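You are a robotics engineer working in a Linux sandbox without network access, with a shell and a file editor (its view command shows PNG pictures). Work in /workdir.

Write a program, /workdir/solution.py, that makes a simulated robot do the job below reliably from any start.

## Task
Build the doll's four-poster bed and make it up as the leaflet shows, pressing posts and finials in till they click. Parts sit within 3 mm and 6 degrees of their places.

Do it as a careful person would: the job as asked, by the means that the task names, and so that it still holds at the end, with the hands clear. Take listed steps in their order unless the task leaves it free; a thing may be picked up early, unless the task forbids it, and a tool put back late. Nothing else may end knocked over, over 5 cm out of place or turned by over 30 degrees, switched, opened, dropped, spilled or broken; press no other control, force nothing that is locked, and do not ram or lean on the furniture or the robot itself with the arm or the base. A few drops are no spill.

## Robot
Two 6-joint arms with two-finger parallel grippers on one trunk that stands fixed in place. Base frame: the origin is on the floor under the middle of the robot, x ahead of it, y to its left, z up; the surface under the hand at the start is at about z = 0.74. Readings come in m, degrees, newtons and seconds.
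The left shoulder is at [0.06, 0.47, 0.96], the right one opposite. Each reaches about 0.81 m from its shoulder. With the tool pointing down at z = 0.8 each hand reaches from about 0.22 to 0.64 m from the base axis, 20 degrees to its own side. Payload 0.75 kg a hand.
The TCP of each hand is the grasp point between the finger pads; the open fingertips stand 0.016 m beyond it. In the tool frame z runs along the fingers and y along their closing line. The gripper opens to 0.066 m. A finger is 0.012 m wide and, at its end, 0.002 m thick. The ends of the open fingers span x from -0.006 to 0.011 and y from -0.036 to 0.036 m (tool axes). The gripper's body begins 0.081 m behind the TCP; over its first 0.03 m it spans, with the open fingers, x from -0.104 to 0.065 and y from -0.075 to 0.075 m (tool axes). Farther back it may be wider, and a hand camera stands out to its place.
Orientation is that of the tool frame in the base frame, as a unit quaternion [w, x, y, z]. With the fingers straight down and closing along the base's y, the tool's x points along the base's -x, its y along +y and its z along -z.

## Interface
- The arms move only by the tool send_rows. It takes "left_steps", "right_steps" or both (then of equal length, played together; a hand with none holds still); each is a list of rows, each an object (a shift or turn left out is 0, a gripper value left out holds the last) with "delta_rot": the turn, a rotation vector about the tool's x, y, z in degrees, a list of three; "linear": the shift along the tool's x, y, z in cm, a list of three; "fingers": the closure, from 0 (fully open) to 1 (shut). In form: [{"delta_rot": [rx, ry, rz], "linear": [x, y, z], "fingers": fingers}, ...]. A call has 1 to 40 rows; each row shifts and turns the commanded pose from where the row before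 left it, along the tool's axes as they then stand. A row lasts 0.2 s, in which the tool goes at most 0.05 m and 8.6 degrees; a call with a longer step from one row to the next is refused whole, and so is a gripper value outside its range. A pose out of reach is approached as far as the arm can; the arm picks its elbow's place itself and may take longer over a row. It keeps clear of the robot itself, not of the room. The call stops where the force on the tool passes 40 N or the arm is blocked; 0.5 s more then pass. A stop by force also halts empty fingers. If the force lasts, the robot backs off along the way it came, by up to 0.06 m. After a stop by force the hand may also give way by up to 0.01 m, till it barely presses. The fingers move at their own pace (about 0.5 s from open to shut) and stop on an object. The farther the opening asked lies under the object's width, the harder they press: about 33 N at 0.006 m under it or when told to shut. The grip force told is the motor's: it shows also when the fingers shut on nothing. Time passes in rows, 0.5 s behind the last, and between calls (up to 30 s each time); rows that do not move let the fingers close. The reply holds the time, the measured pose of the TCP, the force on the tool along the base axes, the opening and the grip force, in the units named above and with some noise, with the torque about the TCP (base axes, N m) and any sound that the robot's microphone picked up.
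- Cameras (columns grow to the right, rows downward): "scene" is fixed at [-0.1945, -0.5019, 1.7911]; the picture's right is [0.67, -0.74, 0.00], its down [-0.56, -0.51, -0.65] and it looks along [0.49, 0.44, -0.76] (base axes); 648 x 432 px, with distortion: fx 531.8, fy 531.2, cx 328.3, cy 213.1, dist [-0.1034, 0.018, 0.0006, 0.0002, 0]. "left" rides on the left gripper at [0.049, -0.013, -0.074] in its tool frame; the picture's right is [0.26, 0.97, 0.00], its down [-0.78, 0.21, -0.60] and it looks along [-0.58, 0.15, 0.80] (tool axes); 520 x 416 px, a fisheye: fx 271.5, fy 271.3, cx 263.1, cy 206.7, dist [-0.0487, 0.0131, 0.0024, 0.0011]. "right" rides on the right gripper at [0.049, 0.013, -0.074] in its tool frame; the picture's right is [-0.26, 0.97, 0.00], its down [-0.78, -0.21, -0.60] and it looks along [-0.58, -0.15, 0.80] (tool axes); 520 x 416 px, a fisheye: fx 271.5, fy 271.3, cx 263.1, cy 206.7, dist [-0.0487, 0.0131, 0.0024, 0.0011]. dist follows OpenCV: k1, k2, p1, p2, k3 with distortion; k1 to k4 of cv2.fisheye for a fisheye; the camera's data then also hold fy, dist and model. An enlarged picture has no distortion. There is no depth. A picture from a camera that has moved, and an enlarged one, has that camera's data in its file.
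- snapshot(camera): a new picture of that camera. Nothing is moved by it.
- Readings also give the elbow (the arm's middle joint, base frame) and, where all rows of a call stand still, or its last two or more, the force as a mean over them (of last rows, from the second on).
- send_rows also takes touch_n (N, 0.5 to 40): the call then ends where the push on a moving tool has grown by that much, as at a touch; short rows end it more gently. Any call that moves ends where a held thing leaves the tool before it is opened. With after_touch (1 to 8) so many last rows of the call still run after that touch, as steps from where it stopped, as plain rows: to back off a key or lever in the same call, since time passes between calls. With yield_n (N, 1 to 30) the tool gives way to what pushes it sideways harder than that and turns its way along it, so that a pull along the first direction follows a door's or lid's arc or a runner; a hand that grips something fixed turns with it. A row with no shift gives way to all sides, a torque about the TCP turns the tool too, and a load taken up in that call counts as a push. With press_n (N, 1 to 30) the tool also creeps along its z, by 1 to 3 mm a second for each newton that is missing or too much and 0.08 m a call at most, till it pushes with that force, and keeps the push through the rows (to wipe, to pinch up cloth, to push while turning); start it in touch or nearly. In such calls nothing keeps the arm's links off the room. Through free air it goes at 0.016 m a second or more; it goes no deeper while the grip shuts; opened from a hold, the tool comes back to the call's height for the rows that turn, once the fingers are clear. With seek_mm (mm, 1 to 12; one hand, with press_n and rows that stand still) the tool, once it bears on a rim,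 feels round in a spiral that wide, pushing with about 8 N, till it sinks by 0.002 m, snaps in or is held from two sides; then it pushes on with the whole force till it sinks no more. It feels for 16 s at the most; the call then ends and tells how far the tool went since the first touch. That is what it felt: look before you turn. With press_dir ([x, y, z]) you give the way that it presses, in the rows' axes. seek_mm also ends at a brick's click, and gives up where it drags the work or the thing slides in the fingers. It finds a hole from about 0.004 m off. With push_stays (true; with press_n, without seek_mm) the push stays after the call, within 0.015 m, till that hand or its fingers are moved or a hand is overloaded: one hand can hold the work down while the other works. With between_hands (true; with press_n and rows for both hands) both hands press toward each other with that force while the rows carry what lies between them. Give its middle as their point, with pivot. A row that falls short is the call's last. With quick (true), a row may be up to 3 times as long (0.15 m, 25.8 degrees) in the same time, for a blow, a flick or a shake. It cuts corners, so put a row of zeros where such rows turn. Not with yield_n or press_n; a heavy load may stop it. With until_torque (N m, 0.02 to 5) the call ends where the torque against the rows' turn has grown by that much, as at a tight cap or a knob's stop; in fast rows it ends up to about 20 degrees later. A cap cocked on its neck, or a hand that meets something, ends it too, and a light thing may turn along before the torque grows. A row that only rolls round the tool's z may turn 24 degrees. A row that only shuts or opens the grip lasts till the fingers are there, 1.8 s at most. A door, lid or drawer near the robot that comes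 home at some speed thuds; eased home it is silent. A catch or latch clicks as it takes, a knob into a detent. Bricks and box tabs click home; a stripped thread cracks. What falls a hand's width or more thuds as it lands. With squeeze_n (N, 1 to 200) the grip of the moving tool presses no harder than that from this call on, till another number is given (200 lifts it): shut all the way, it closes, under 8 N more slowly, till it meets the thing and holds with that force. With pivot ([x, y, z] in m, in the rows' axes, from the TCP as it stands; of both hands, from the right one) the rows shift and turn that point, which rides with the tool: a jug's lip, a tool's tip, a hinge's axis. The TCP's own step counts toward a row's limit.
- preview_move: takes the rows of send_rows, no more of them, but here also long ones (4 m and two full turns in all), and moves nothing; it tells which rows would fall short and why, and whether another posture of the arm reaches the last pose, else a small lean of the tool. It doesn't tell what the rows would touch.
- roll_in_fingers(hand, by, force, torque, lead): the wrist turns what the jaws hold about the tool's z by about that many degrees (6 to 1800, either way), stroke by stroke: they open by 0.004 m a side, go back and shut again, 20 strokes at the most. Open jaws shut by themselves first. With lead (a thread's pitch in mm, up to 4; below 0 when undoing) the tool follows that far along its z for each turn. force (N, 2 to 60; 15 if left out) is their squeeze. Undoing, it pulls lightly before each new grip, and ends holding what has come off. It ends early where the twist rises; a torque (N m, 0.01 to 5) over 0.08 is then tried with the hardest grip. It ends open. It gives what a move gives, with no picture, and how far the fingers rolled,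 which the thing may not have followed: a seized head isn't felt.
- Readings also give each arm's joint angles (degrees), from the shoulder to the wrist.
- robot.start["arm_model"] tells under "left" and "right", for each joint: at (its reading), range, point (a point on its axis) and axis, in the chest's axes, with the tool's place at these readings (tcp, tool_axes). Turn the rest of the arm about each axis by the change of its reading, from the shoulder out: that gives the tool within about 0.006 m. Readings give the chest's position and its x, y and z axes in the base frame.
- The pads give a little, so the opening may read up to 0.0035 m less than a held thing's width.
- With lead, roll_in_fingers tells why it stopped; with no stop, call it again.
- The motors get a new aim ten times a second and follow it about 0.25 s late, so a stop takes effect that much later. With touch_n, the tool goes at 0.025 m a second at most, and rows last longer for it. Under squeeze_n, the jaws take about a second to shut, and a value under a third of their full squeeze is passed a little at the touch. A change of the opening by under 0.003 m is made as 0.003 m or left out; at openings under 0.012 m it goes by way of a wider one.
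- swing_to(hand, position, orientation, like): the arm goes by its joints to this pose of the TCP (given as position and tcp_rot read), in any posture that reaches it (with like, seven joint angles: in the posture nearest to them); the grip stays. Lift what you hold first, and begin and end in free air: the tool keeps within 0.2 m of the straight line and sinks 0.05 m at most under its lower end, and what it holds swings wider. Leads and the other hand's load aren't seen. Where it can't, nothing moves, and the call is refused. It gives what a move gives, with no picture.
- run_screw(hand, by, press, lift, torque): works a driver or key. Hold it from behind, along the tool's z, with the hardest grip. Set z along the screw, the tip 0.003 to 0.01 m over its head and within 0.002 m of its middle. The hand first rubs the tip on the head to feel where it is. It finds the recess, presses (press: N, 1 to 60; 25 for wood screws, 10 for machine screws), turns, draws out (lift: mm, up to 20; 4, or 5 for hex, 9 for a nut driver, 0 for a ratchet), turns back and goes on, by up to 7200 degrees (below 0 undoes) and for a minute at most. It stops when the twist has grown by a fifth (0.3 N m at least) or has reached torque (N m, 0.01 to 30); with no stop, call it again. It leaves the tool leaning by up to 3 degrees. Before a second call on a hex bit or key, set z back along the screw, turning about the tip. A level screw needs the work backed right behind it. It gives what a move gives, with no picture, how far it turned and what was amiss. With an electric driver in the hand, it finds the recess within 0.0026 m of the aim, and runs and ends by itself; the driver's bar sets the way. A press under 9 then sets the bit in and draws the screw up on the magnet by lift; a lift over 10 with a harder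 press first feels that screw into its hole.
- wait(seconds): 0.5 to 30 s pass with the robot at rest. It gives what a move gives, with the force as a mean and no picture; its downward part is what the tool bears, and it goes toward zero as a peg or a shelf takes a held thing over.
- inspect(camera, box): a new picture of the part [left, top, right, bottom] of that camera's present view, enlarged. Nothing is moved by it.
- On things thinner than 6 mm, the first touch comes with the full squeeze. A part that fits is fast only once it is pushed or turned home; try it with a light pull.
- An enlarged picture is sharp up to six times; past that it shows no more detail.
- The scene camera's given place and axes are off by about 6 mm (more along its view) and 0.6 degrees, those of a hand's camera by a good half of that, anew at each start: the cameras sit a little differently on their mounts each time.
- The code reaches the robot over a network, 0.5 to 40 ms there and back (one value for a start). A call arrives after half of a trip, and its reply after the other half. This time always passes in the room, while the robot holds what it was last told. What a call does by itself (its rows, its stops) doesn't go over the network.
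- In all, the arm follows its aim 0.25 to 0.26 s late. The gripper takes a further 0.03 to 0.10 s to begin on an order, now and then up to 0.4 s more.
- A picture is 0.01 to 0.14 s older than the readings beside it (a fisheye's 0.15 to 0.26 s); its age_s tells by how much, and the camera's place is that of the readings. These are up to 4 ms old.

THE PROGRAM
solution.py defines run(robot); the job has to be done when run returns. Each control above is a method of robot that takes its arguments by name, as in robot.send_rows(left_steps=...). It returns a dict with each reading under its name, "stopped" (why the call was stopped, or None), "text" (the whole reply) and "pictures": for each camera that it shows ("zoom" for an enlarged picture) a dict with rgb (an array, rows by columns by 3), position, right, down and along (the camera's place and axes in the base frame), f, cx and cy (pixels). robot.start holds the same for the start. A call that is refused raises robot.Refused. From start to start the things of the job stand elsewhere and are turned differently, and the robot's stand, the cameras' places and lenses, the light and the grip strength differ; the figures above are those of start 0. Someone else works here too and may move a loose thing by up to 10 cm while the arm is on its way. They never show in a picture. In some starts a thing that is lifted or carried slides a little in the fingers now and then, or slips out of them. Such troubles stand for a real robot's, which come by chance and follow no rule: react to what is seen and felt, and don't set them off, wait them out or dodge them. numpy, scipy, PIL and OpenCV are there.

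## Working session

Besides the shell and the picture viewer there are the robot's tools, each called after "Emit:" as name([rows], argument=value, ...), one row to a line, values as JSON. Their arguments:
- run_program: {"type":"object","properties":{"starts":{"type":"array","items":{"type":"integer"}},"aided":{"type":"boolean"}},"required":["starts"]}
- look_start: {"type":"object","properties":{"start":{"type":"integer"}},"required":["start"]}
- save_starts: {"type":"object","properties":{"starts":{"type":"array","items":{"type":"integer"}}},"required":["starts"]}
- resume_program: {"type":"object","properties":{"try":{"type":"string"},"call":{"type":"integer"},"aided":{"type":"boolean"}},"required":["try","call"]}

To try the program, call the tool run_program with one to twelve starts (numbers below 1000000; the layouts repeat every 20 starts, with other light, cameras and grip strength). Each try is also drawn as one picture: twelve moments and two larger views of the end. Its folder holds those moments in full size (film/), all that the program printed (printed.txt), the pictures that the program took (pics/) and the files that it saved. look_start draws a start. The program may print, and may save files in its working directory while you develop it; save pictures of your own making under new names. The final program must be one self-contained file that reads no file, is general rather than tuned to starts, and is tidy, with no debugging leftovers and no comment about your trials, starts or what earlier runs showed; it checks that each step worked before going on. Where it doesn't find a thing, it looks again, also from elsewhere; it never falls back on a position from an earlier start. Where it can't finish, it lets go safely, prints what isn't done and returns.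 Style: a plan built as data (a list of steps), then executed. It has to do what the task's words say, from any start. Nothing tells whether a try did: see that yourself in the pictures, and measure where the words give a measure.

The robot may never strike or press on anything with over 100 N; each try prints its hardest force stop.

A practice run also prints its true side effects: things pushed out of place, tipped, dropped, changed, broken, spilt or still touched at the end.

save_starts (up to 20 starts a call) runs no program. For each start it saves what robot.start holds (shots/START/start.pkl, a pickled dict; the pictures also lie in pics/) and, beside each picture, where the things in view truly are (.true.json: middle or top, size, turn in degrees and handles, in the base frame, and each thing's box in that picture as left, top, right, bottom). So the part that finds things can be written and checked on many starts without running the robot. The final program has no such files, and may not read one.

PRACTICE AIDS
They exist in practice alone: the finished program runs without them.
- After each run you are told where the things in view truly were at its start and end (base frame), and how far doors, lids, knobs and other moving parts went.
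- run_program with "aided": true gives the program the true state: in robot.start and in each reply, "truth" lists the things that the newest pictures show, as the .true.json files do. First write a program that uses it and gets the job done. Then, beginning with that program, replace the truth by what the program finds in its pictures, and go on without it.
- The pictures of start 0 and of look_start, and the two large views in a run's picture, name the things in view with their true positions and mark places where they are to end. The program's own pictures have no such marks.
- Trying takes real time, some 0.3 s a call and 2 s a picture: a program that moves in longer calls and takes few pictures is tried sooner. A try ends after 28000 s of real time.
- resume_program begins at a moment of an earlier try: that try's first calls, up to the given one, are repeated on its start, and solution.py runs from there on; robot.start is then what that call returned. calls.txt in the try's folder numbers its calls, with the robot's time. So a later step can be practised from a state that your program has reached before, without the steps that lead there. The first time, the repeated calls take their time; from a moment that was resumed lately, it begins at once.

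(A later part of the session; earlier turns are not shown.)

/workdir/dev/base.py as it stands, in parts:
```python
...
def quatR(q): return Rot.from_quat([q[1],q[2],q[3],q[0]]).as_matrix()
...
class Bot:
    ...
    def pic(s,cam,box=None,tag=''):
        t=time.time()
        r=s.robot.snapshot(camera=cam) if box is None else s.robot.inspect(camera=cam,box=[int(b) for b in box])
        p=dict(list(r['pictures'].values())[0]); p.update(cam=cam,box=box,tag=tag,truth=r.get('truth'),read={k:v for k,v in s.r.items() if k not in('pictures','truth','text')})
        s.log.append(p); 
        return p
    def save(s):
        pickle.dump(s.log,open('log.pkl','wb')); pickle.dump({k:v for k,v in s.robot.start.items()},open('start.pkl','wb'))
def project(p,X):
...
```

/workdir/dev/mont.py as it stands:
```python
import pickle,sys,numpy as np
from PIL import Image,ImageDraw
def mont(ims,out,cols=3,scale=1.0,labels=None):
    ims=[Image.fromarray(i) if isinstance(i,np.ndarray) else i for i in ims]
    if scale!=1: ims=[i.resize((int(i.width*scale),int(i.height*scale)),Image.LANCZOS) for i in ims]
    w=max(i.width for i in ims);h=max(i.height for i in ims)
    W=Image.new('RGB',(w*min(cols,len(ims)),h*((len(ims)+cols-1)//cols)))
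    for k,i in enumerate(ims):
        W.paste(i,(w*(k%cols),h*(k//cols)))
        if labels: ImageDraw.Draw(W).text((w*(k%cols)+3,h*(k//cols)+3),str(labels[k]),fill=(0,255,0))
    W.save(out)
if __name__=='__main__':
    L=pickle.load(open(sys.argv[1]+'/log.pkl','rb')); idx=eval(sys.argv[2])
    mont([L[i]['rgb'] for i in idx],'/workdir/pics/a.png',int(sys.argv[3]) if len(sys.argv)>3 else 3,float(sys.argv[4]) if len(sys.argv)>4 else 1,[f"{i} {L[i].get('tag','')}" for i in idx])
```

Emit:
run_program(starts=[7,3], aided=true)

```text
start 7: the program ran to its end; ended at 100 s after 111 calls; force stops 0; side effects: none; picture: runs/005_start7/film.png
truly, at the start (base frame, m): linen trundle middle [0.347, -0.08, 0.758], turned -90.0 degrees; headboard middle [0.34, 0.105, 0.777], turned -90.0 degrees; footboard middle [0.34, -0.265, 0.766], turned -90.0 degrees; striped mattress middle [0.42, 0.125, 0.758], turned -90.0 degrees; patchwork quilt middle [0.474, 0.246, 0.753], turned -24.0 degrees; bed pillow middle [0.298, 0.058, 0.755], turned 170.0 degrees; canopy frame middle [0.447, -0.29, 0.757], turned -84.0 degrees; bed post middle [0.545, -0.245, 0.808], turned -90.0 degrees; bed post middle [0.545, -0.303, 0.808], turned -90.0 degrees; bed post middle [0.545, -0.361, 0.808], turned -90.0 degrees; bed post middle [0.545, -0.419, 0.808], turned -90.0 degrees; brass finial middle [0.528, 0.171, 0.755], turned 163.0 degrees; brass finial middle [0.479, 0.319, 0.746], turned -151.0 degrees; brass finial middle [0.6, -0.284, 0.755], turned -2.0 degrees; brass finial middle [0.517, -0.448, 0.755], turned 136.0 degrees; grey project board middle [0.45, -0.08, 0.751], turned -90.0 degrees
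truly, at the end (base frame, m): linen trundle middle [0.347, -0.08, 0.758], turned -90.0 degrees; headboard middle [0.34, 0.105, 0.777], turned -90.0 degrees; footboard middle [0.34, -0.265, 0.766], turned -90.0 degrees; striped mattress middle [0.42, 0.125, 0.758], turned -90.0 degrees; patchwork quilt middle [0.474, 0.246, 0.753], turned -24.0 degrees; bed pillow middle [0.298, 0.058, 0.755], turned 170.0 degrees; canopy frame middle [0.447, -0.29, 0.757], turned -84.0 degrees; bed post middle [0.545, -0.245, 0.808], turned -90.0 degrees; bed post middle [0.545, -0.303, 0.808], turned -90.0 degrees; bed post middle [0.545, -0.361, 0.808], turned -90.0 degrees; bed post middle [0.545, -0.419, 0.808], turned -90.0 degrees; brass finial middle [0.528, 0.172, 0.755], turned 73.0 degrees; brass finial middle [0.479, 0.319, 0.746], turned -151.0 degrees; brass finial middle [0.6, -0.28, 0.755], turned 88.0 degrees; brass finial middle [0.52, -0.445, 0.755], turned 47.0 degrees
, 2.4, 0.0, 133.4, 34.4, 36.6, -66.3]
right [ 0.4168 -0.127   0.9288] err [-41.7 -80.  -49. ] [ 8.6 -2.5 -5.5] [-3.2, -1.7, 0.5] 0.0659 None [36.3, 7.7, 0.0, 120.8, 14.8, 30.0, 48.5]
right [ 0.5222 -0.0527  0.9346] err [-38.8 -91.3 -36. ] [ 9.5 -3.3 -6.8] [-3.5, -2.2, -0.3] 0.0659 None [35.3, 59.3, 0.0, 25.3, 6.7, 110.8, 38.9]
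right [ 0.5259 -0.1269  0.9689] err [-48.6 -93.5 -56.1] [ 8.9 -2.8 -6.3] [3.6, 2.6, -0.5] 0.0659 None [25.4, 28.5, 0.0, 78.5, 13.9, 72.9, -37.9]
right [ 0.4156 -0.1139  0.9439] err [-41.6 -79.8 -55.7] [ 9.3 -3.4 -5.9] [1.2, 1.6, -1.2] 0.0659 None [43.8, 13.9, 0.0, 106.6, -6.6, 51.1, 71.8]
right [ 0.3961 -0.1357  0.9506] err [-47.6 -75.9 -59.4] [ 9.2 -3.5 -6. ] [2.0, 1.5, -0.6] 0.0659 None [35.5, 3.3, 0.0, 124.3, 23.1, 33.5, -13.0]
right [ 0.4606 -0.2224  0.9124] err [-52.1 -74.3 -63. ] [10.1 -4.1 -5.9] [-0.2, 0.9, 0.4] 0.0659 None [15.6, 10.2, 0.0, 127.8, 49.1, 29.0, -61.0]
right [ 0.4396 -0.1924  0.9732] err [-56.3 -87.7 -64. ] [ 9.7 -3.6 -5.9] [-2.2, -1.5, -0.3] 0.0659 None [26.5, 11.6, 0.0, 105.1, 7.9, 67.2, -5.5]
right [ 0.3648 -0.0735  0.9907] err [-44.3 -85.8 -52.9] [ 8.6 -3.3 -5.8] [0.0, -0.9, -0.8] 0.0659 None [54.1, 8.2, 0.0, 104.3, -9.5, 60.4, 17.4]
right [ 0.4501 -0.0887  0.9234] err [-43.3 -81.  -44.5] [ 9.2 -3.8 -5.5] [-1.9, -2.1, 0.3] 0.0659 None [38.2, 27.1, 0.0, 87.0, 6.7, 67.5, 45.6]
right [ 0.3777 -0.0364  0.9947] err [-38.8 -84.5 -47.7] [ 8.7 -3.1 -5.8] [2.2, 3.3, -0.1] 0.0659 None [51.7, 13.9, 0.0, 94.1, -0.7, 62.9, 58.9]
right [ 0.5491 -0.1772  0.9131] err [-51.9 -86.4 -53.8] [ 9.7 -3.3 -6.7] [-2.9, -1.3, -0.7] 0.0659 None [19.5, 40.8, 0.0, 68.7, 14.2, 83.6, -24.2]
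right [ 0.4276 -0.054   0.9321] err [-38.5 -81.7 -50.2] [ 8.7 -3.  -5.9] [1.5, 1.1, -1.0] 0.0659 None [45.0, 26.8, 0.0, 86.7, 1.2, 64.9, 60.8]
right [ 0.4597 -0.0649  0.9147] err [-39.9 -80.9 -40.5] [ 8.9 -3.5 -6.2] [-2.3, -1.9, 0.1] 0.0659 None [39.2, 28.6, 0.0, 85.7, 7.7, 61.9, -12.4]
right [ 0.4251 -0.0968  0.91  ] err [-37.  -76.7 -51.5] [ 9.  -3.3 -6.1] [1.1, 1.3, -0.4] 0.0659 None [48.5, 23.9, 0.0, 97.9, -17.2, 56.8, 70.9]
right [ 0.4693 -0.0755  0.9131] err [-40.6 -80.4 -41. ] [ 9.  -3.7 -6. ] [-3.2, -3.2, 0.1] 0.0659 None [38.6, 38.3, 0.0, 69.2, 4.5, 82.6, 15.8]
right [ 0.4693 -0.0755  0.9931] err [-44.6 -91.3 -49.5] [ 8.7 -2.8 -5.3] [2.5, 1.0, -0.4] 0.0659 None [37.7, 20.0, 0.0, 85.7, 5.3, 66.8, 41.1]
right [ 0.25 -0.45  1.05] err [ -80.9  -68.7 -118.4] [10.4 -4.1 -6.2] [1.2, 0.1, 1.2] 0.0659 None [-42.0, -42.8, 0.0, 150.8, 11.0, 75.6, -38.9]

start 3: the program ran to its end; ended at 95 s after 111 calls; force stops 0; side effects: none; picture: runs/005_start3/film.png
truly, at the start (base frame, m): linen trundle middle [0.314, 0.056, 0.758], turned 178.0 degrees; headboard middle [0.34, 0.205, 0.777], turned -90.0 degrees; footboard middle [0.34, -0.165, 0.766], turned -90.0 degrees; striped mattress middle [0.478, 0.33, 0.758], turned -101.0 degrees; patchwork quilt middle [0.445, 0.195, 0.753], turned 163.0 degrees; bed pillow middle [0.598, 0.309, 0.755], turned 115.0 degrees; canopy frame middle [0.44, -0.21, 0.757], turned -90.0 degrees; bed post middle [0.545, -0.145, 0.808], turned -90.0 degrees; bed post middle [0.545, -0.203, 0.808], turned -90.0 degrees; bed post middle [0.545, -0.261, 0.808], turned -90.0 degrees; bed post middle [0.545, -0.319, 0.808], turned -90.0 degrees; brass finial middle [0.344, 0.385, 0.755], turned -108.0 degrees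; brass finial middle [0.399, 0.014, 0.755], turned 131.0 degrees; brass finial middle [0.512, -0.303, 0.755], turned 75.0 degrees; brass finial middle [0.379, -0.347, 0.755], turned 100.0 degrees; grey project board middle [0.45, 0.02, 0.751], turned -90.0 degrees
truly, at the end (base frame, m): linen trundle middle [0.314, 0.056, 0.758], turned 178.0 degrees; headboard middle [0.34, 0.205, 0.777], turned -90.0 degrees; footboard middle [0.34, -0.165, 0.766], turned -90.0 degrees; striped mattress middle [0.478, 0.33, 0.758], turned -101.0 degrees; patchwork quilt middle [0.445, 0.195, 0.753], turned 163.0 degrees; bed pillow middle [0.598, 0.309, 0.755], turned 115.0 degrees; canopy frame middle [0.44, -0.21, 0.757], turned -90.0 degrees; bed post middle [0.545, -0.145, 0.808], turned -90.0 degrees; bed post middle [0.545, -0.203, 0.808], turned -90.0 degrees; bed post middle [0.545, -0.261, 0.808], turned -90.0 degrees; bed post middle [0.545, -0.319, 0.808], turned -90.0 degrees; brass finial middle [0.344, 0.385, 0.755], turned -108.0 degrees; brass finial middle [0.399, 0.014, 0.755], turned 131.0 degrees; brass finial middle [0.512, -0.303, 0.755], turned 75.0 degrees; brass finial middle [0.379, -0.347, 0.755], turned 100.0 degrees; grey project board middle [0.45, 0.02, 0.751], turned -90.0 degrees
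.0, 132.9, 39.2, 38.6, -70.4]
right [ 0.4168 -0.027   0.9288] err [ -56.1 -158.6  -42.2] [11.7 -1.2 -2.7] [-2.0, -2.4, -0.1] 0.066 None [38.4, 7.1, 0.0, 120.7, 21.1, 30.2, 43.3]
right [0.5222 0.0473 0.9346] err [ -52.6 -168.8  -24. ] [12.9 -2.4 -3.9] [-4.4, -2.7, 0.6] 0.066 None [37.1, 59.2, 0.0, 23.2, 9.6, 111.6, 38.1]
right [ 0.5259 -0.0269  0.9689] err [ -61.4 -171.1  -50.7] [11.9 -1.1 -3.8] [2.9, 2.7, 0.2] 0.066 None [27.1, 28.5, 0.0, 78.1, 17.4, 73.8, -39.9]
right [ 0.4156 -0.0139  0.9439] err [ -56.2 -161.4  -46.5] [12.3 -1.6 -3.3] [2.4, 0.9, -0.7] 0.066 None [45.4, 12.6, 0.0, 106.4, -2.4, 51.1, 68.5]
right [ 0.3961 -0.0357  0.9506] err [ -62.  -159.2  -49.3] [12.5 -1.9 -3.6] [1.7, 2.2, -1.0] 0.066 None [36.9, 2.1, 0.0, 124.3, 28.9, 34.9, -17.6]
right [ 0.4606 -0.1224  0.9124] err [ -66.  -151.7  -58.7] [13.1 -2.7 -3.2] [0.9, -0.6, -0.2] 0.066 None [18.1, 9.8, 0.0, 128.3, 53.7, 30.9, -64.1]
right [ 0.4396 -0.0924  0.9732] err [ -65.6 -169.8  -58. ] [13.  -2.3 -3.6] [-2.0, -1.7, -0.3] 0.066 None [28.0, 11.0, 0.0, 105.0, 11.3, 67.6, -8.0]
right [0.3648 0.0265 0.9907] err [ -59.5 -171.6  -43.2] [11.5 -1.6 -3.3] [0.3, -0.5, -0.9] 0.066 None [55.5, 6.9, 0.0, 104.0, -6.1, 60.2, 14.8]
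right [0.4501 0.0113 0.9234] err [ -58.8 -160.4  -37. ] [12.5 -2.3 -2.8] [-2.4, -2.3, -0.5] 0.066 None [40.0, 26.4, 0.0, 87.0, 10.1, 67.5, 43.2]
right [0.3777 0.0636 0.9947] err [ -55.1 -170.5  -35.8] [12.  -1.7 -3.3] [3.2, 2.1, 0.4] 0.066 None [53.1, 12.3, 0.0, 94.3, 2.6, 62.3, 56.5]
right [ 0.5491 -0.0772  0.9131] err [ -63.  -159.   -50.7] [13.  -2.  -3.9] [-4.2, -2.2, -0.5] 0.066 None [21.8, 41.0, 0.0, 68.2, 17.2, 84.0, -25.8]
right [0.4276 0.046  0.9321] err [ -55.  -161.4  -38.1] [11.6 -1.3 -3.6] [1.6, 1.4, -0.8] 0.066 None [46.9, 25.7, 0.0, 86.1, 4.6, 65.4, 58.9]
right [0.4597 0.0351 0.9147] err [ -56.7 -159.3  -29.2] [12.3 -2.1 -3.5] [-3.0, -1.8, -1.1] 0.066 None [41.1, 27.5, 0.0, 85.6, 11.4, 62.1, -14.8]
right [0.4251 0.0032 0.91  ] err [ -52.5 -154.4  -41.3] [12.  -1.8 -3.2] [2.8, 1.4, -1.0] 0.066 None [50.7, 22.6, 0.0, 97.4, -14.0, 56.5, 68.5]
right [0.4693 0.0245 0.9131] err [ -57.4 -157.8  -31.4] [12.4 -2.1 -3.6] [-2.7, -2.8, 0.2] 0.066 None [40.6, 37.5, 0.0, 68.9, 7.7, 82.8, 14.2]
right [0.4693 0.0245 0.9931] err [ -59.  -171.9  -40.5] [12.1 -1.  -2.6] [2.4, 2.3, -1.2] 0.066 None [39.1, 19.2, 0.0, 85.4, 9.2, 66.9, 38.7]
right [ 0.25 -0.45  1.05] err [ -83.8 -148.5 -150.1] [14.6 -2.5 -2.2] [-2.3, 17.4, 8.5] 0.066 None [-61.6, -19.5, 0.0, 143.9, 10.1, 67.5, -64.3]
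```

```bash
cd /workdir; ls runs; python3 dev/mont.py runs/005_start7 "[2,4,6,8,10,12,32,34,36]"
```

```text
002_start1
003_start0
004_start2
005_start3
005_start7
```

View /workdir/pics/a.png

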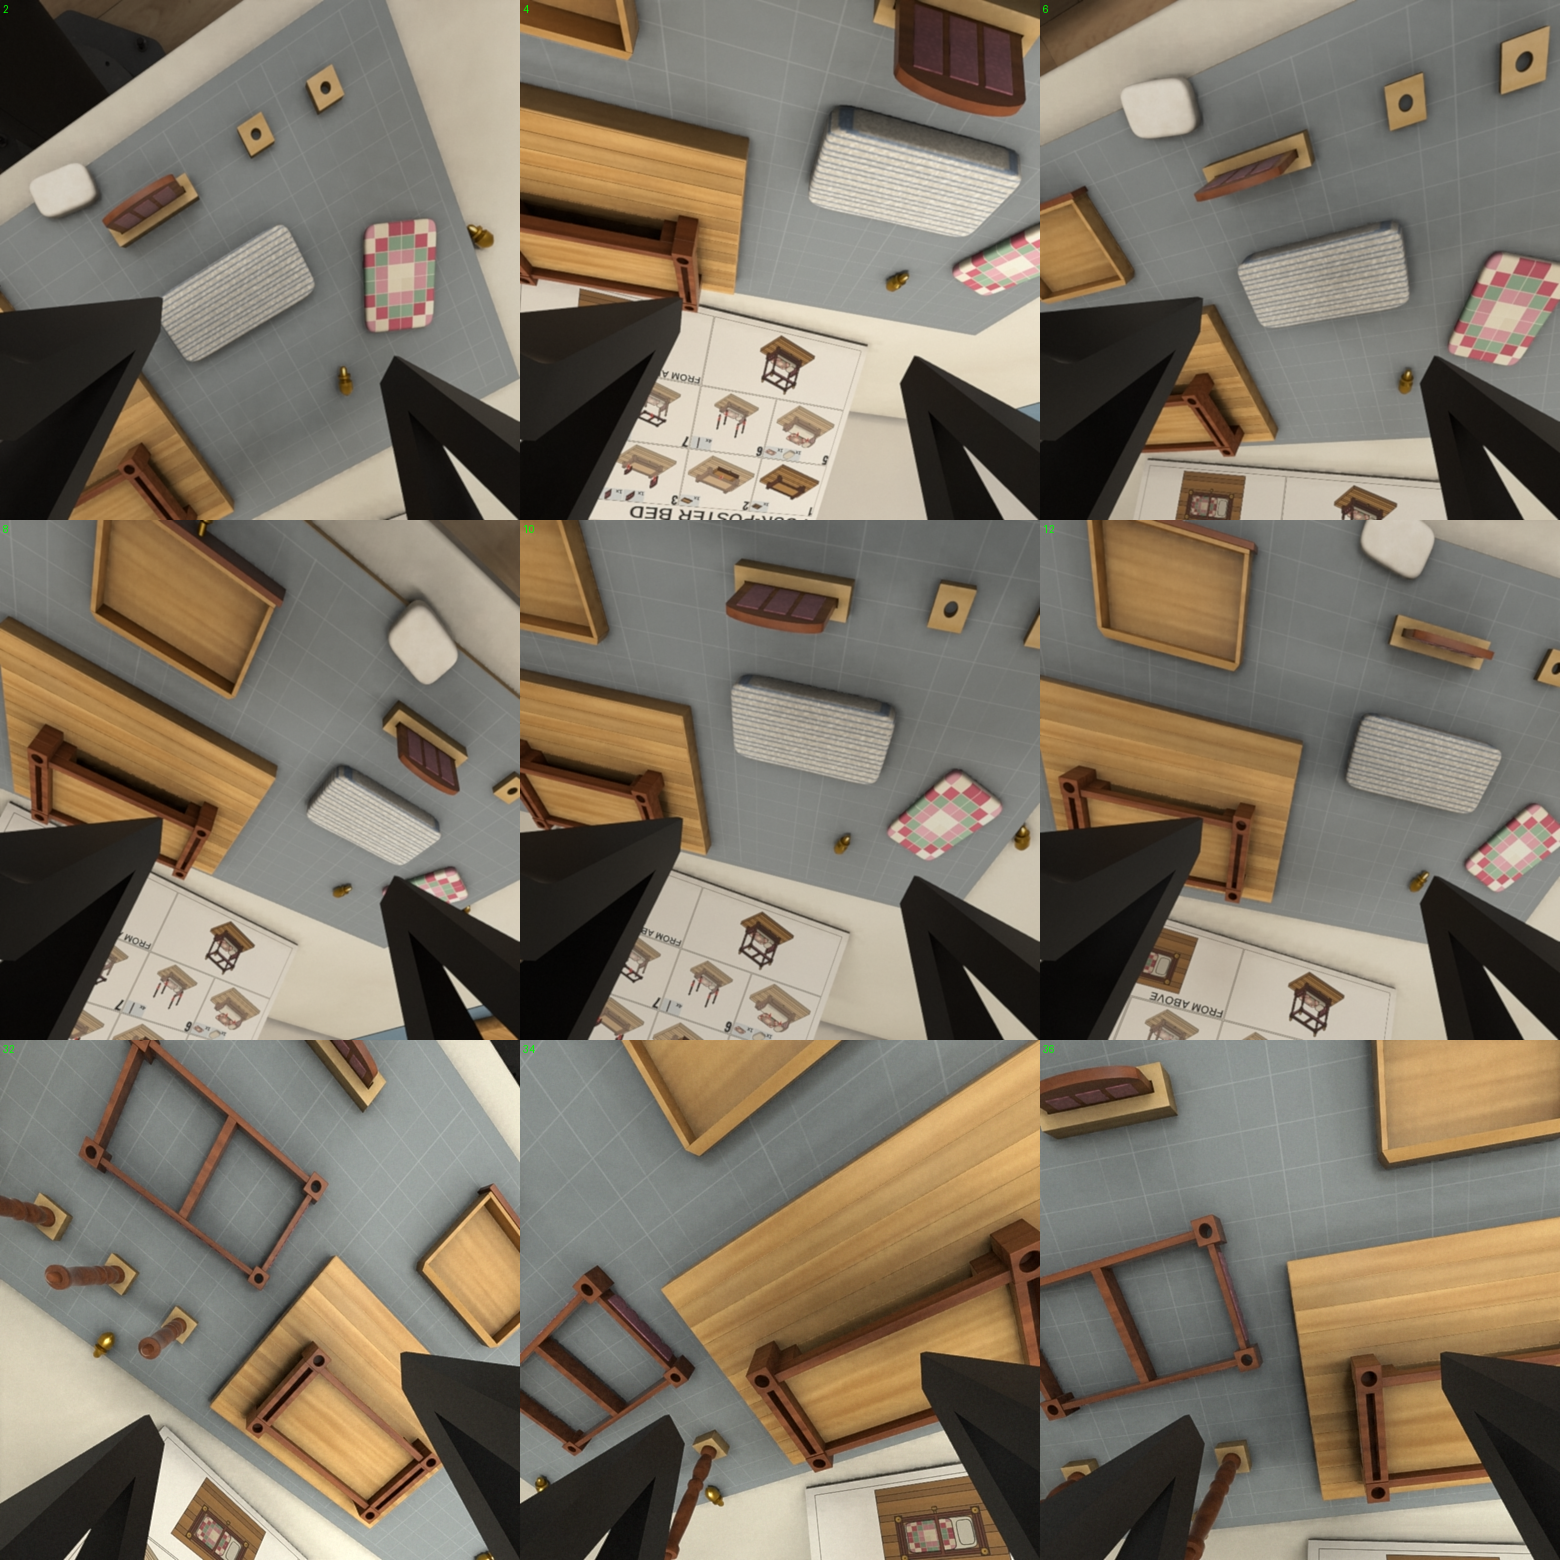

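```bash
cd /workdir; for r in 005_start7 005_start3; do cut -c1-170 runs/$r/printed.txt | awk 'NR<=6 || (NR>=24 && NR<=30)'; done; python3 - <<'E'
import pickle
L=pickle.load(open('/workdir/runs/005_start7/log.pkl','rb'))
print(L[3]['read'].keys())
E
```

```text
left [0.25 0.45 1.05] err [ 1.9 -0.7 -0.3] [-0.6 -0.3  0.2] [1.1, 0.3, 1.7] 0.0659 None [5.6, -31.9, 0.0, 121.3, 0.5, 90.4, 5.8]
right [ 0.25 -0.45  1.05] err [1.  1.7 0.7] [ 0.5 -0.2  0. ] [1.2, 1.0, 0.3] 0.0659 None [6.1, -32.0, 0.0, 121.2, 0.4, 90.7, 6.1]
left [0.5065 0.0122 0.9535] err [-65.  116.7  25.6] [-2.8 -6.3 17.7] [-1.8, 0.5, -0.1] 0.0659 None [41.6, 56.5, 0.0, 15.1, 0.4, 124.6, -4.7]
left [ 0.3688 -0.0332  0.91  ] err [-43.3  76.8  20.4] [-2.7 -6.  17. ] [0.0, -1.1, 1.2] 0.0659 None [72.5, 24.9, 0.0, 89.6, -44.9, 62.1, 88.2]
left [0.4488 0.0716 0.938 ] err [-85.2  98.9   9. ] [-1.4 -5.2 17.1] [0.3, 0.1, -1.4] 0.0659 None [41.6, 7.7, 0.0, 103.7, 7.9, 55.2, 3.9]
left [ 0.3304 -0.0885  0.9687] err [-33.4  72.4  14.4] [-1.5 -6.1 16.8] [-1.7, 4.1, -0.7] 0.0659 None [72.6, 34.6, 0.0, 56.9, -23.8, 84.1, 86.1]
left [ 0.399  -0.0102  0.9414] err [-38.9 207.5 -42. ] [-17.1 -22.6  12.4] [2.1, -1.1, -0.4] 0.0659 None [42.4, 0.0, 0.0, 136.3, -119.5, 0.4, 120.0]
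left [ 0.399  -0.0102  1.0214] err [-75.6 231.2 -57.1] [-16.1 -22.3  11.9] [0.4, -0.2, -1.5] 0.0659 None [47.9, -11.1, 0.0, 125.5, -12.7, 39.9, 67.9]
left [0.25 0.45 1.05] err [ -33.9  -24.5 -170.7] [-17.5 -23.3  12. ] [1.4, 0.3, 0.7] 0.0659 None [-4.3, -49.4, 0.0, 168.6, 26.2, 39.3, -9.3]
right [ 0.5129 -0.1777  1.0033] err [-14.1 -17.    3.3] [ 0.2 -0.3 -4.1] [-2.1, -2.6, -0.2] 0.0659 None [32.6, 52.3, 0.0, 16.9, -1.6, 121.3, -22.9]
right [ 0.4621 -0.0732  0.9143] err [ -8.7 -14.9   1.2] [-0.1 -0.4 -3.4] [-3.5, -4.4, -0.3] 0.0659 None [47.5, 48.7, 0.0, 41.5, -9.3, 94.9, 63.2]
right [ 0.483  -0.1576  0.9276] err [-13.1 -13.7  -8. ] [-0.4  0.1 -3.6] [3.0, 1.6, -0.3] 0.0659 None [33.9, 41.2, 0.0, 54.7, 5.6, 94.0, 28.0]
right [ 0.5179 -0.0442  0.9789] err [-35.4 -95.7 -33.5] [ 8.9 -2.6 -5.2] [-3.4, -2.0, -0.9] 0.0659 None [36.6, 57.2, 0.0, 19.7, 4.1, 114.8, 31.2]
left [0.25 0.45 1.05] err [ 1.7 -1.1 -1.6] [-0.7 -0.5  0. ] [1.4, -0.3, 0.3] 0.066 None [5.5, -32.0, 0.0, 121.6, 0.6, 90.0, 5.5]
right [ 0.25 -0.45  1.05] err [ 0.8  2.1 -1.4] [ 0.6 -0.1  0. ] [1.6, 0.8, 0.7] 0.066 None [6.0, -32.0, 0.0, 121.6, 0.6, 90.3, 5.9]
left [0.5065 0.1122 0.9535] err [-41.3  53.5  18.3] [-1.6 -3.8 10.9] [-0.7, 1.5, 0.0] 0.066 None [37.8, 56.7, 0.0, 16.6, -2.7, 125.4, -16.8]
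left [0.3688 0.0668 0.91  ] err [-25.4  26.2  10.9] [-1.5 -3.9 10.4] [0.9, -1.5, 0.4] 0.066 None [66.7, 17.2, 0.0, 103.1, -45.6, 51.1, 81.5]
left [0.4488 0.1716 0.938 ] err [-52.9  42.    9.9] [-1.3 -3.7 10.3] [-3.2, 1.4, -0.3] 0.066 None [32.3, 9.1, 0.0, 101.5, 12.4, 60.0, -13.6]
left [0.3304 0.0115 0.9687] err [-23.8  24.4   8.6] [-1.  -3.6 10. ] [-1.2, 3.0, -0.5] 0.066 None [68.4, 23.2, 0.0, 76.4, -21.3, 73.7, 78.3]
left [0.399  0.0898 0.9414] err [-27.6  97.9 -56.7] [-25.9 -17.4  34.2] [1.3, -0.8, -0.2] 0.066 None [44.6, 5.1, 0.0, 136.3, -149.6, 10.2, 175.1]
left [0.399  0.0898 1.0214] err [-66.3 122.6 -73.9] [-25.  -17.   32.5] [-0.5, 0.0, -2.2] 0.066 None [44.9, -8.7, 0.0, 127.6, -5.7, 31.5, 82.4]
left [0.25 0.45 1.05] err [ -59.1 -144.  -181.4] [-26.4 -17.8  33.8] [0.7, -1.3, 0.5] 0.066 None [63.3, -31.4, 0.0, 165.3, -37.0, 21.1, 129.7]
right [ 0.5129 -0.0777  1.0033] err [-44.4 -71.2  12.5] [  0.9  -2.2 -11.5] [-2.5, -2.0, -0.7] 0.066 None [38.0, 51.9, 0.0, 15.5, 0.5, 121.3, -9.1]
right [0.4621 0.0268 0.9143] err [-22.1 -80.7  22.1] [ 1.3  1.3 -0.1] [-2.0, -2.2, -0.2] 0.066 None [50.1, 59.8, 0.0, 15.9, -7.5, 109.1, 60.7]
right [ 0.483  -0.0576  0.9276] err [-20.1 -78.3   6.9] [ 0.9  1.7 -0.8] [5.5, 3.1, 0.2] 0.066 None [36.8, 46.3, 0.0, 42.6, 7.7, 101.2, 28.8]
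right [0.5179 0.0558 0.9789] err [ -50.2 -174.6  -22.7] [12.2 -1.5 -2.7] [-2.8, -3.0, -0.4] 0.066 None [38.3, 57.0, 0.0, 18.0, 7.2, 115.3, 31.1]
dict_keys(['stopped', 'time', 'left_position', 'left_tcp_rot', 'left_ft_force', 'left_torque', 'left_width', 'left_grip_force', 'left_joint angles', 'left_elbow', 'right_position', 'right_tcp_rot', 'right_ft_force', 'right_torque', 'right_width', 'right_grip_force', 'right_joint angles', 'right_elbow', "left joints allow a turn about the tool's z of", 'chest position', 'chest axes'])
```

```bash
cd /workdir; cat > dev/kin0.py <<'E'
import sys; sys.path.insert(0,'/workdir/dev')
from base import *
J=[0,1,3,4,5,6]
class Kin:
    def __init__(s,m):
        s.at=np.array(m['at'])[J]; s.pt=np.array(m['point'])[J]+[0,0,0.96]; s.ax=np.array(m['axis'])[J]; s.ax/=np.linalg.norm(s.ax,axis=1)[:,None]
        s.p=np.array(m['tcp'])+[0,0,0.96]; s.R=np.array(m['tool_axes']).T
    def fk(s,q):
        R=np.eye(3);t=np.zeros(3); P=[];A=[]
        for i in range(6):
            P.append(R@s.pt[i]+t);A.append(R@s.ax[i])
            r=Rot.from_rotvec(s.ax[i]*np.radians(q[i]-s.at[i])).as_matrix()
            t=R@(s.pt[i]-r@s.pt[i])+t; R=R@r
        return R@s.p+t,R@s.R,np.array(P),np.array(A)
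if __name__=='__main__':
    for run in('005_start7','005_start3'):
        st=pickle.load(open(f'/workdir/runs/{run}/start.pkl','rb')); L=pickle.load(open(f'/workdir/runs/{run}/log.pkl','rb'))
        for h in('left','right'):
            K=Kin(st['arm_model'][h]); print(h); p,R,P,A=K.fk(np.zeros(6)); print(p,R.round(3).tolist(),P.round(4).tolist(),A.round(3).tolist())
            E=[];C=[]
            for l in L:
                if l['cam']!=h or l['box']: continue
                r=l['read'];q=np.array(r[h+'_joint angles'])[J]; p,R,_,_=K.fk(q); Rm=quatR(r[h+'_tcp_rot'])
                E.append(np.r_[(p-r[h+'_position'])*1000,Rot.from_matrix(R.T@Rm).as_rotvec(degrees=True)])
                C.append(np.r_[Rm.T@(l['position']-r[h+'_position'])*1000,Rm.T@l['right'],Rm.T@l['down'],Rm.T@l['along']])
            print('fk err',np.mean(E,0).round(2),np.std(E,0).round(2)); print('cam',np.mean(C,0).round(4),np.std(C,0).round(3))
E
python3 dev/kin0.py
```

```text
left
[0.1195 0.47   1.7597] [[1.0, 0.001, -0.001], [-0.001, 1.0, -0.0], [0.001, 0.0, 1.0]] [[0.06, 0.47, 0.912], [0.06, 0.47, 0.96], [0.1196, 0.47, 1.26], [0.1196, 0.47, 1.46], [0.1196, 0.47, 1.56], [0.1196, 0.47, 1.6647]] [[0.0, 0.0, -1.0], [0.0, 1.0, 0.0], [0.0, 1.0, 0.0], [0.0, -0.0, -1.0], [0.0, 1.0, 0.0], [-0.0, 0.0, -1.0]]
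fk err [ 0.    0.04 -0.06 -0.   -0.    0.  ] [0.3  0.25 0.23 0.06 0.06 0.05]
cam [ 48.8353 -13.27   -74.1511   0.2563   0.9666   0.0007  -0.7752   0.206   -0.5973  -0.5775   0.1525   0.802 ] [0.228 0.183 0.241 0.001 0.    0.001 0.001 0.001 0.001 0.001 0.001 0.001]
right
[ 0.1194 -0.47    1.7598] [[1.0, -0.001, -0.001], [0.001, 1.0, 0.0], [0.001, -0.0, 1.0]] [[0.06, -0.47, 0.9119], [0.06, -0.47, 0.96], [0.1195, -0.47, 1.26], [0.1196, -0.47, 1.46], [0.1195, -0.47, 1.56], [0.1195, -0.4701, 1.6647]] [[0.0, 0.0, 1.0], [-0.0, 1.0, 0.0], [-0.0, 1.0, 0.0], [-0.0, -0.0, 1.0], [0.0, 1.0, -0.0], [-0.0, -0.0, 1.0]]
fk err [-0.04 -0.02 -0.01 -0.   -0.    0.01] [0.27 0.23 0.26 0.06 0.05 0.06]
cam [ 48.4954  12.6586 -74.1668  -0.2556   0.9668   0.0009  -0.7756  -0.2045  -0.5972  -0.5772  -0.1533   0.8021] [0.227 0.145 0.123 0.001 0.    0.001 0.001 0.001 0.001 0.001 0.001 0.   ]
left
[0.1194 0.47   1.7597] [[1.0, 0.001, -0.001], [-0.001, 1.0, -0.0], [0.001, 0.0, 1.0]] [[0.06, 0.47, 0.912], [0.06, 0.47, 0.96], [0.1195, 0.47, 1.26], [0.1195, 0.47, 1.46], [0.1195, 0.47, 1.56], [0.1194, 0.47, 1.6647]] [[0.0, 0.0, -1.0], [-0.0, 1.0, 0.0], [-0.0, 1.0, 0.0], [0.0, 0.0, -1.0], [-0.0, 1.0, 0.0], [0.0, 0.0, -1.0]]
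fk err [-0.11  0.03 -0.01  0.01  0.01 -0.01] [0.22 0.26 0.25 0.06 0.06 0.06]
cam [ 48.9465 -12.8687 -74.2457   0.2561   0.9666   0.0003  -0.7761   0.2058  -0.596   -0.5762   0.1524   0.803 ] [0.18  0.204 0.314 0.001 0.    0.001 0.001 0.001 0.001 0.001 0.001 0.001]
right
[ 0.1195 -0.47    1.7598] [[1.0, -0.001, -0.001], [0.001, 1.0, 0.0], [0.001, 0.0, 1.0]] [[0.06, -0.47, 0.9119], [0.06, -0.47, 0.96], [0.1196, -0.47, 1.26], [0.1196, -0.4701, 1.46], [0.1195, -0.47, 1.56], [0.1196, -0.47, 1.6648]] [[0.0, 0.0, 1.0], [0.0, 1.0, 0.0], [0.0, 1.0, 0.0], [0.0, -0.0, 1.0], [0.0, 1.0, -0.0], [0.0, 0.0, 1.0]]
fk err [ 0.12 -0.05  0.03 -0.    0.   -0.01] [0.24 0.22 0.3  0.06 0.07 0.06]
cam [ 48.7153  12.7788 -74.1298  -0.2562   0.9666   0.0004  -0.7762  -0.2055  -0.596   -0.576   -0.153    0.803 ] [0.179 0.182 0.135 0.001 0.    0.001 0.    0.001 0.001 0.001 0.001 0.   ]
```

```bash
cd /workdir; cat dev/base.py - > solution.py <<'E'
def run(robot):
    B=Bot(robot); B.verbose=False
    tr=robot.start['truth']; tr=tr if isinstance(tr,list) else tr['things']
    b=[t for t in tr if 'grey' in t['name']][0]['centre']; O=np.array([b[0],b[1],0.749])
    C=robot.start['pictures']['scene']['position']
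    T=np.array([O+[x,y,0] for x in(-.15,0,.15) for y in np.linspace(-.38,.38,9)])
    for h,sg in(('left',1),('right',-1)):
        best=None
        for a in (-80,-60,-40,-20,0,20,40,60):
            S=np.array([0.06,sg*0.47,0.96]); u=np.array([np.cos(np.radians(a)),sg*np.sin(np.radians(a)),0])
            pts=np.array([S+u*r+[0,0,z] for r,z in[(0,0),(-.05,.15),(-.1,.28),(.05,.28),(.2,.28),(.2,.15),(.2,.05)]])
            d=T-C; d/=np.linalg.norm(d,axis=1)[:,None]
            dist=np.linalg.norm(np.cross(pts[:,None]-C,d[None]),axis=2).min(0)
            c=(dist<0.11).sum()+abs(a)*1e-3+(100 if np.linalg.norm(pts-C,axis=1).min()<0.25 else 0)
            if best is None or c<best[0]: best=(c,a,S+u*0.2+[0,0,0.06])
        print(h,best)
        r=robot.swing_to(hand=h,position=list(map(float,best[2])),orientation=[0,0,1,0]); B.r=r
        print(r[h+'_position'],r[h+'_joint angles'],r['time'],r['text'].split('\n')[-1])
    sc=B.pic('scene')
    def zoom(X,tag,w=96):
        u=project(sc,X)[0]; u=np.clip(u,[w/2,w/3],[648-w/2,432-w/3])
        B.pic('scene',[u[0]-w/2,u[1]-w/3,u[0]+w/2,u[1]+w/3],tag)
    zoom(O+[0.054,0,0.02],'plate',150)
    zoom(O+[0.07,0.04,0.03],'bed');zoom(O+[0.07,-0.04,0.03],'bed')
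    zoom(O+[-0.11,0.3,0.0],'stands');zoom(O+[-0.11,-0.3,0.0],'stands')
    for t in sc['truth'] if isinstance(sc['truth'],list) else sc['truth']['things']:
        if 'grey' in t['name'] or 'bed frame' in t['name']: continue
        zoom(t['centre'],t['name'])
    B.save()
E
```

```text
(no output)
```

Emit:
run_program(starts=[2,4,11,17], aided=true)

```text
start 2: the program ran to its end; ended at 4 s after 23 calls; force stops 0; side effects: none; picture: runs/006_start2/film.png
truly, at the start (base frame, m): linen trundle middle [0.346, -0.042, 0.758], turned -153.0 degrees; headboard middle [0.34, 0.155, 0.777], turned -90.0 degrees; footboard middle [0.34, -0.215, 0.766], turned -90.0 degrees; striped mattress middle [0.393, 0.203, 0.758], turned 88.0 degrees; patchwork quilt middle [0.519, 0.359, 0.753], turned 87.0 degrees; bed pillow middle [0.393, 0.303, 0.755], turned -171.0 degrees; canopy frame middle [0.44, -0.26, 0.757], turned -90.0 degrees; bed post middle [0.545, -0.195, 0.808], turned -90.0 degrees; bed post middle [0.545, -0.253, 0.808], turned -90.0 degrees; bed post middle [0.545, -0.311, 0.808], turned -90.0 degrees; bed post middle [0.545, -0.369, 0.808], turned -90.0 degrees; brass finial middle [0.275, 0.18, 0.746], turned -173.0 degrees; brass finial middle [0.566, 0.153, 0.755], turned -105.0 degrees; brass finial middle [0.518, -0.261, 0.755], turned 60.0 degrees; brass finial middle [0.357, -0.385, 0.755], turned 127.0 degrees; grey project board middle [0.45, -0.03, 0.751], turned -90.0 degrees
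truly, at the end (base frame, m): linen trundle middle [0.346, -0.042, 0.758], turned -153.0 degrees; headboard middle [0.34, 0.155, 0.777], turned -90.0 degrees; footboard middle [0.34, -0.215, 0.766], turned -90.0 degrees; striped mattress middle [0.393, 0.203, 0.758], turned 88.0 degrees; patchwork quilt middle [0.519, 0.359, 0.753], turned 87.0 degrees; bed pillow middle [0.393, 0.303, 0.755], turned -171.0 degrees; canopy frame middle [0.44, -0.26, 0.757], turned -90.0 degrees; bed post middle [0.545, -0.195, 0.808], turned -90.0 degrees; bed post middle [0.545, -0.253, 0.808], turned -90.0 degrees; bed post middle [0.545, -0.311, 0.808], turned -90.0 degrees; bed post middle [0.545, -0.369, 0.808], turned -90.0 degrees; brass finial middle [0.275, 0.18, 0.746], turned -173.0 degrees; brass finial middle [0.566, 0.153, 0.755], turned -105.0 degrees; brass finial middle [0.518, -0.261, 0.755], turned 60.0 degrees; brass finial middle [0.357, -0.385, 0.755], turned 127.0 degrees
left (np.float64(0.08), -80, array([0.0947, 0.273 , 1.02  ]))
[0.0961, 0.2729, 1.0178] [79.7, -29.4, 0.0, 125.7, 0.0, 84.3, 79.6] 1.8 chest axes: [[1.0, 0.0, 0.0], [0.0, 1.0, 0.0], [0.0, 0.0, 1.0]]
right (np.float64(0.0), 0, array([ 0.26, -0.47,  1.02]))
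[0.2602, -0.4693, 1.0178] [0.2, -29.4, 0.0, 125.7, -0.1, 84.5, 0.2] 3.4 chest axes: [[1.0, -0.0001, 0.0], [0.0001, 1.0, 0.0], [0.0, 0.0, 1.0]]

start 4: the program ran to its end; ended at 4 s after 23 calls; force stops 0; side effects: none; picture: runs/006_start4/film.png
truly, at the start (base frame, m): linen trundle middle [0.403, 0.048, 0.758], turned -170.0 degrees; headboard middle [0.39, 0.205, 0.777], turned -90.0 degrees; footboard middle [0.39, -0.165, 0.766], turned -90.0 degrees; striped mattress middle [0.47, 0.225, 0.758], turned -90.0 degrees; patchwork quilt middle [0.663, 0.311, 0.753], turned 14.0 degrees; bed pillow middle [0.338, 0.256, 0.755], turned -111.0 degrees; canopy frame middle [0.49, -0.21, 0.757], turned -90.0 degrees; bed post middle [0.595, -0.145, 0.808], turned -90.0 degrees; bed post middle [0.595, -0.203, 0.808], turned -90.0 degrees; bed post middle [0.595, -0.261, 0.808], turned -90.0 degrees; bed post middle [0.595, -0.319, 0.808], turned -90.0 degrees; brass finial middle [0.415, 0.403, 0.755], turned 115.0 degrees; brass finial middle [0.535, 0.343, 0.755], turned 0.0 degrees; brass finial middle [0.377, -0.118, 0.755], turned -149.0 degrees; brass finial middle [0.409, -0.248, 0.755], turned -103.0 degrees; grey project board middle [0.5, 0.02, 0.751], turned -90.0 degrees
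truly, at the end (base frame, m): linen trundle middle [0.403, 0.048, 0.758], turned -170.0 degrees; headboard middle [0.39, 0.205, 0.777], turned -90.0 degrees; footboard middle [0.39, -0.165, 0.766], turned -90.0 degrees; striped mattress middle [0.47, 0.225, 0.758], turned -90.0 degrees; patchwork quilt middle [0.663, 0.311, 0.753], turned 14.0 degrees; bed pillow middle [0.338, 0.256, 0.755], turned -111.0 degrees; canopy frame middle [0.49, -0.21, 0.757], turned -90.0 degrees; bed post middle [0.595, -0.145, 0.808], turned -90.0 degrees; bed post middle [0.595, -0.203, 0.808], turned -90.0 degrees; bed post middle [0.595, -0.261, 0.808], turned -90.0 degrees; bed post middle [0.595, -0.319, 0.808], turned -90.0 degrees; brass finial middle [0.415, 0.403, 0.755], turned 115.0 degrees; brass finial middle [0.535, 0.343, 0.755], turned 0.0 degrees; brass finial middle [0.377, -0.118, 0.755], turned -149.0 degrees; brass finial middle [0.409, -0.248, 0.755], turned -103.0 degrees
left (np.float64(0.06), -60, array([0.16  , 0.2968, 1.02  ]))
[0.1614, 0.2966, 1.018] [59.7, -29.2, 0.0, 125.5, 0.0, 84.4, 59.5] 1.6 chest axes: [[1.0, 0.0, 0.0], [0.0, 1.0, 0.0], [0.0, 0.0, 1.0]]
right (np.float64(0.0), 0, array([ 0.26, -0.47,  1.02]))
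[0.2603, -0.4688, 1.0177] [0.3, -29.3, 0.0, 125.7, 0.0, 84.5, 0.2] 3.4 chest axes: [[1.0, -0.0001, 0.0], [0.0001, 1.0, 0.0], [0.0, 0.0, 1.0]]

start 11: the program ran to its end; ended at 4 s after 23 calls; force stops 0; side effects: none; picture: runs/006_start11/film.png
truly, at the start (base frame, m): linen trundle middle [0.4, 0.031, 0.758], turned -58.0 degrees; headboard middle [0.39, 0.255, 0.777], turned -90.0 degrees; footboard middle [0.39, -0.115, 0.766], turned -90.0 degrees; striped mattress middle [0.453, 0.31, 0.758], turned 109.0 degrees; patchwork quilt middle [0.6, 0.239, 0.753], turned -14.0 degrees; bed pillow middle [0.402, 0.19, 0.755], turned -15.0 degrees; canopy frame middle [0.49, -0.16, 0.757], turned -90.0 degrees; bed post middle [0.595, -0.095, 0.808], turned -90.0 degrees; bed post middle [0.595, -0.153, 0.808], turned -90.0 degrees; bed post middle [0.595, -0.211, 0.808], turned -90.0 degrees; bed post middle [0.595, -0.269, 0.808], turned -90.0 degrees; brass finial middle [0.589, 0.426, 0.755], turned -74.0 degrees; brass finial middle [0.406, 0.454, 0.755], turned 58.0 degrees; brass finial middle [0.644, -0.131, 0.755], turned -124.0 degrees; brass finial middle [0.557, -0.313, 0.755], turned -29.0 degrees; grey project board middle [0.5, 0.07, 0.751], turned -90.0 degrees
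truly, at the end (base frame, m): linen trundle middle [0.4, 0.031, 0.758], turned -58.0 degrees; headboard middle [0.39, 0.255, 0.777], turned -90.0 degrees; footboard middle [0.39, -0.115, 0.766], turned -90.0 degrees; striped mattress middle [0.453, 0.31, 0.758], turned 109.0 degrees; patchwork quilt middle [0.6, 0.239, 0.753], turned -14.0 degrees; bed pillow middle [0.402, 0.19, 0.755], turned -15.0 degrees; canopy frame middle [0.49, -0.16, 0.757], turned -90.0 degrees; bed post middle [0.595, -0.095, 0.808], turned -90.0 degrees; bed post middle [0.595, -0.153, 0.808], turned -90.0 degrees; bed post middle [0.595, -0.211, 0.808], turned -90.0 degrees; bed post middle [0.595, -0.269, 0.808], turned -90.0 degrees; brass finial middle [0.589, 0.426, 0.755], turned -74.0 degrees; brass finial middle [0.406, 0.454, 0.755], turned 58.0 degrees; brass finial middle [0.644, -0.131, 0.755], turned -124.0 degrees; brass finial middle [0.557, -0.313, 0.755], turned -29.0 degrees
left (np.float64(0.0), 0, array([0.26, 0.47, 1.02]))
[0.2605, 0.4687, 1.0182] [0.4, -29.3, 0.0, 125.6, -0.1, 84.5, 0.3] 1.6 chest axes: [[1.0, 0.0001, 0.0], [-0.0001, 1.0, 0.0], [0.0, 0.0, 1.0]]
right (np.float64(0.0), 0, array([ 0.26, -0.47,  1.02]))
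[0.2601, -0.4687, 1.0177] [0.4, -29.2, 0.0, 125.6, -0.1, 84.6, 0.4] 3.7 chest axes: [[1.0, -0.0001, 0.0], [0.0001, 1.0, 0.0], [0.0, 0.0, 1.0]]

start 17: the program ran to its end; ended at 5 s after 23 calls; force stops 0; side effects: none; picture: runs/006_start17/film.png
truly, at the start (base frame, m): linen trundle middle [0.325, 0.098, 0.758], turned -148.0 degrees; headboard middle [0.34, 0.205, 0.777], turned -90.0 degrees; footboard middle [0.34, -0.165, 0.766], turned -90.0 degrees; striped mattress middle [0.409, 0.407, 0.758], turned -75.0 degrees; patchwork quilt middle [0.437, 0.241, 0.753], turned 70.0 degrees; bed pillow middle [0.489, 0.339, 0.755], turned -141.0 degrees; canopy frame middle [0.447, -0.268, 0.757], turned 88.0 degrees; bed post middle [0.545, -0.145, 0.808], turned -90.0 degrees; bed post middle [0.545, -0.203, 0.808], turned -90.0 degrees; bed post middle [0.545, -0.261, 0.808], turned -90.0 degrees; bed post middle [0.545, -0.319, 0.808], turned -90.0 degrees; brass finial middle [0.277, 0.303, 0.746], turned -176.0 degrees; brass finial middle [0.557, 0.332, 0.755], turned 138.0 degrees; brass finial middle [0.572, -0.151, 0.755], turned 162.0 degrees; brass finial middle [0.324, -0.063, 0.755], turned -75.0 degrees; grey project board middle [0.45, 0.02, 0.751], turned -90.0 degrees
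truly, at the end (base frame, m): linen trundle middle [0.325, 0.098, 0.758], turned -148.0 degrees; headboard middle [0.34, 0.205, 0.777], turned -90.0 degrees; footboard middle [0.34, -0.165, 0.766], turned -90.0 degrees; striped mattress middle [0.409, 0.407, 0.758], turned -75.0 degrees; patchwork quilt middle [0.437, 0.241, 0.753], turned 70.0 degrees; bed pillow middle [0.489, 0.339, 0.755], turned -141.0 degrees; canopy frame middle [0.447, -0.268, 0.757], turned 88.0 degrees; bed post middle [0.545, -0.145, 0.808], turned -90.0 degrees; bed post middle [0.545, -0.203, 0.808], turned -90.0 degrees; bed post middle [0.545, -0.261, 0.808], turned -90.0 degrees; bed post middle [0.545, -0.319, 0.808], turned -90.0 degrees; brass finial middle [0.277, 0.303, 0.746], turned -176.0 degrees; brass finial middle [0.557, 0.332, 0.755], turned 138.0 degrees; brass finial middle [0.572, -0.151, 0.755], turned 162.0 degrees; brass finial middle [0.324, -0.063, 0.755], turned -75.0 degrees
left (np.float64(0.0), 0, array([0.26, 0.47, 1.02]))
[0.2602, 0.4692, 1.0178] [0.0, -29.3, 0.0, 125.7, 0.3, 84.5, -0.2] 1.8 chest axes: [[1.0, 0.0001, 0.0], [-0.0001, 1.0, 0.0], [0.0, 0.0, 1.0]]
right (np.float64(0.04), 40, array([ 0.2132, -0.5986,  1.02  ]))
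[0.2137, -0.5978, 1.0175] [-39.4, -29.5, 0.0, 125.9, -0.3, 84.3, -39.6] 4.5 chest axes: [[1.0, 0.0, 0.0], [0.0, 1.0, 0.0], [0.0, 0.0, 1.0]]
```

```bash
cd /workdir; ls runs; python3 dev/mont.py runs/006_start4 "[1,2,3,4,5,6,7,8,12]"
```

```text
002_start1
003_start0
004_start2
005_start3
005_start7
006_start11
006_start17
006_start2
006_start4
```

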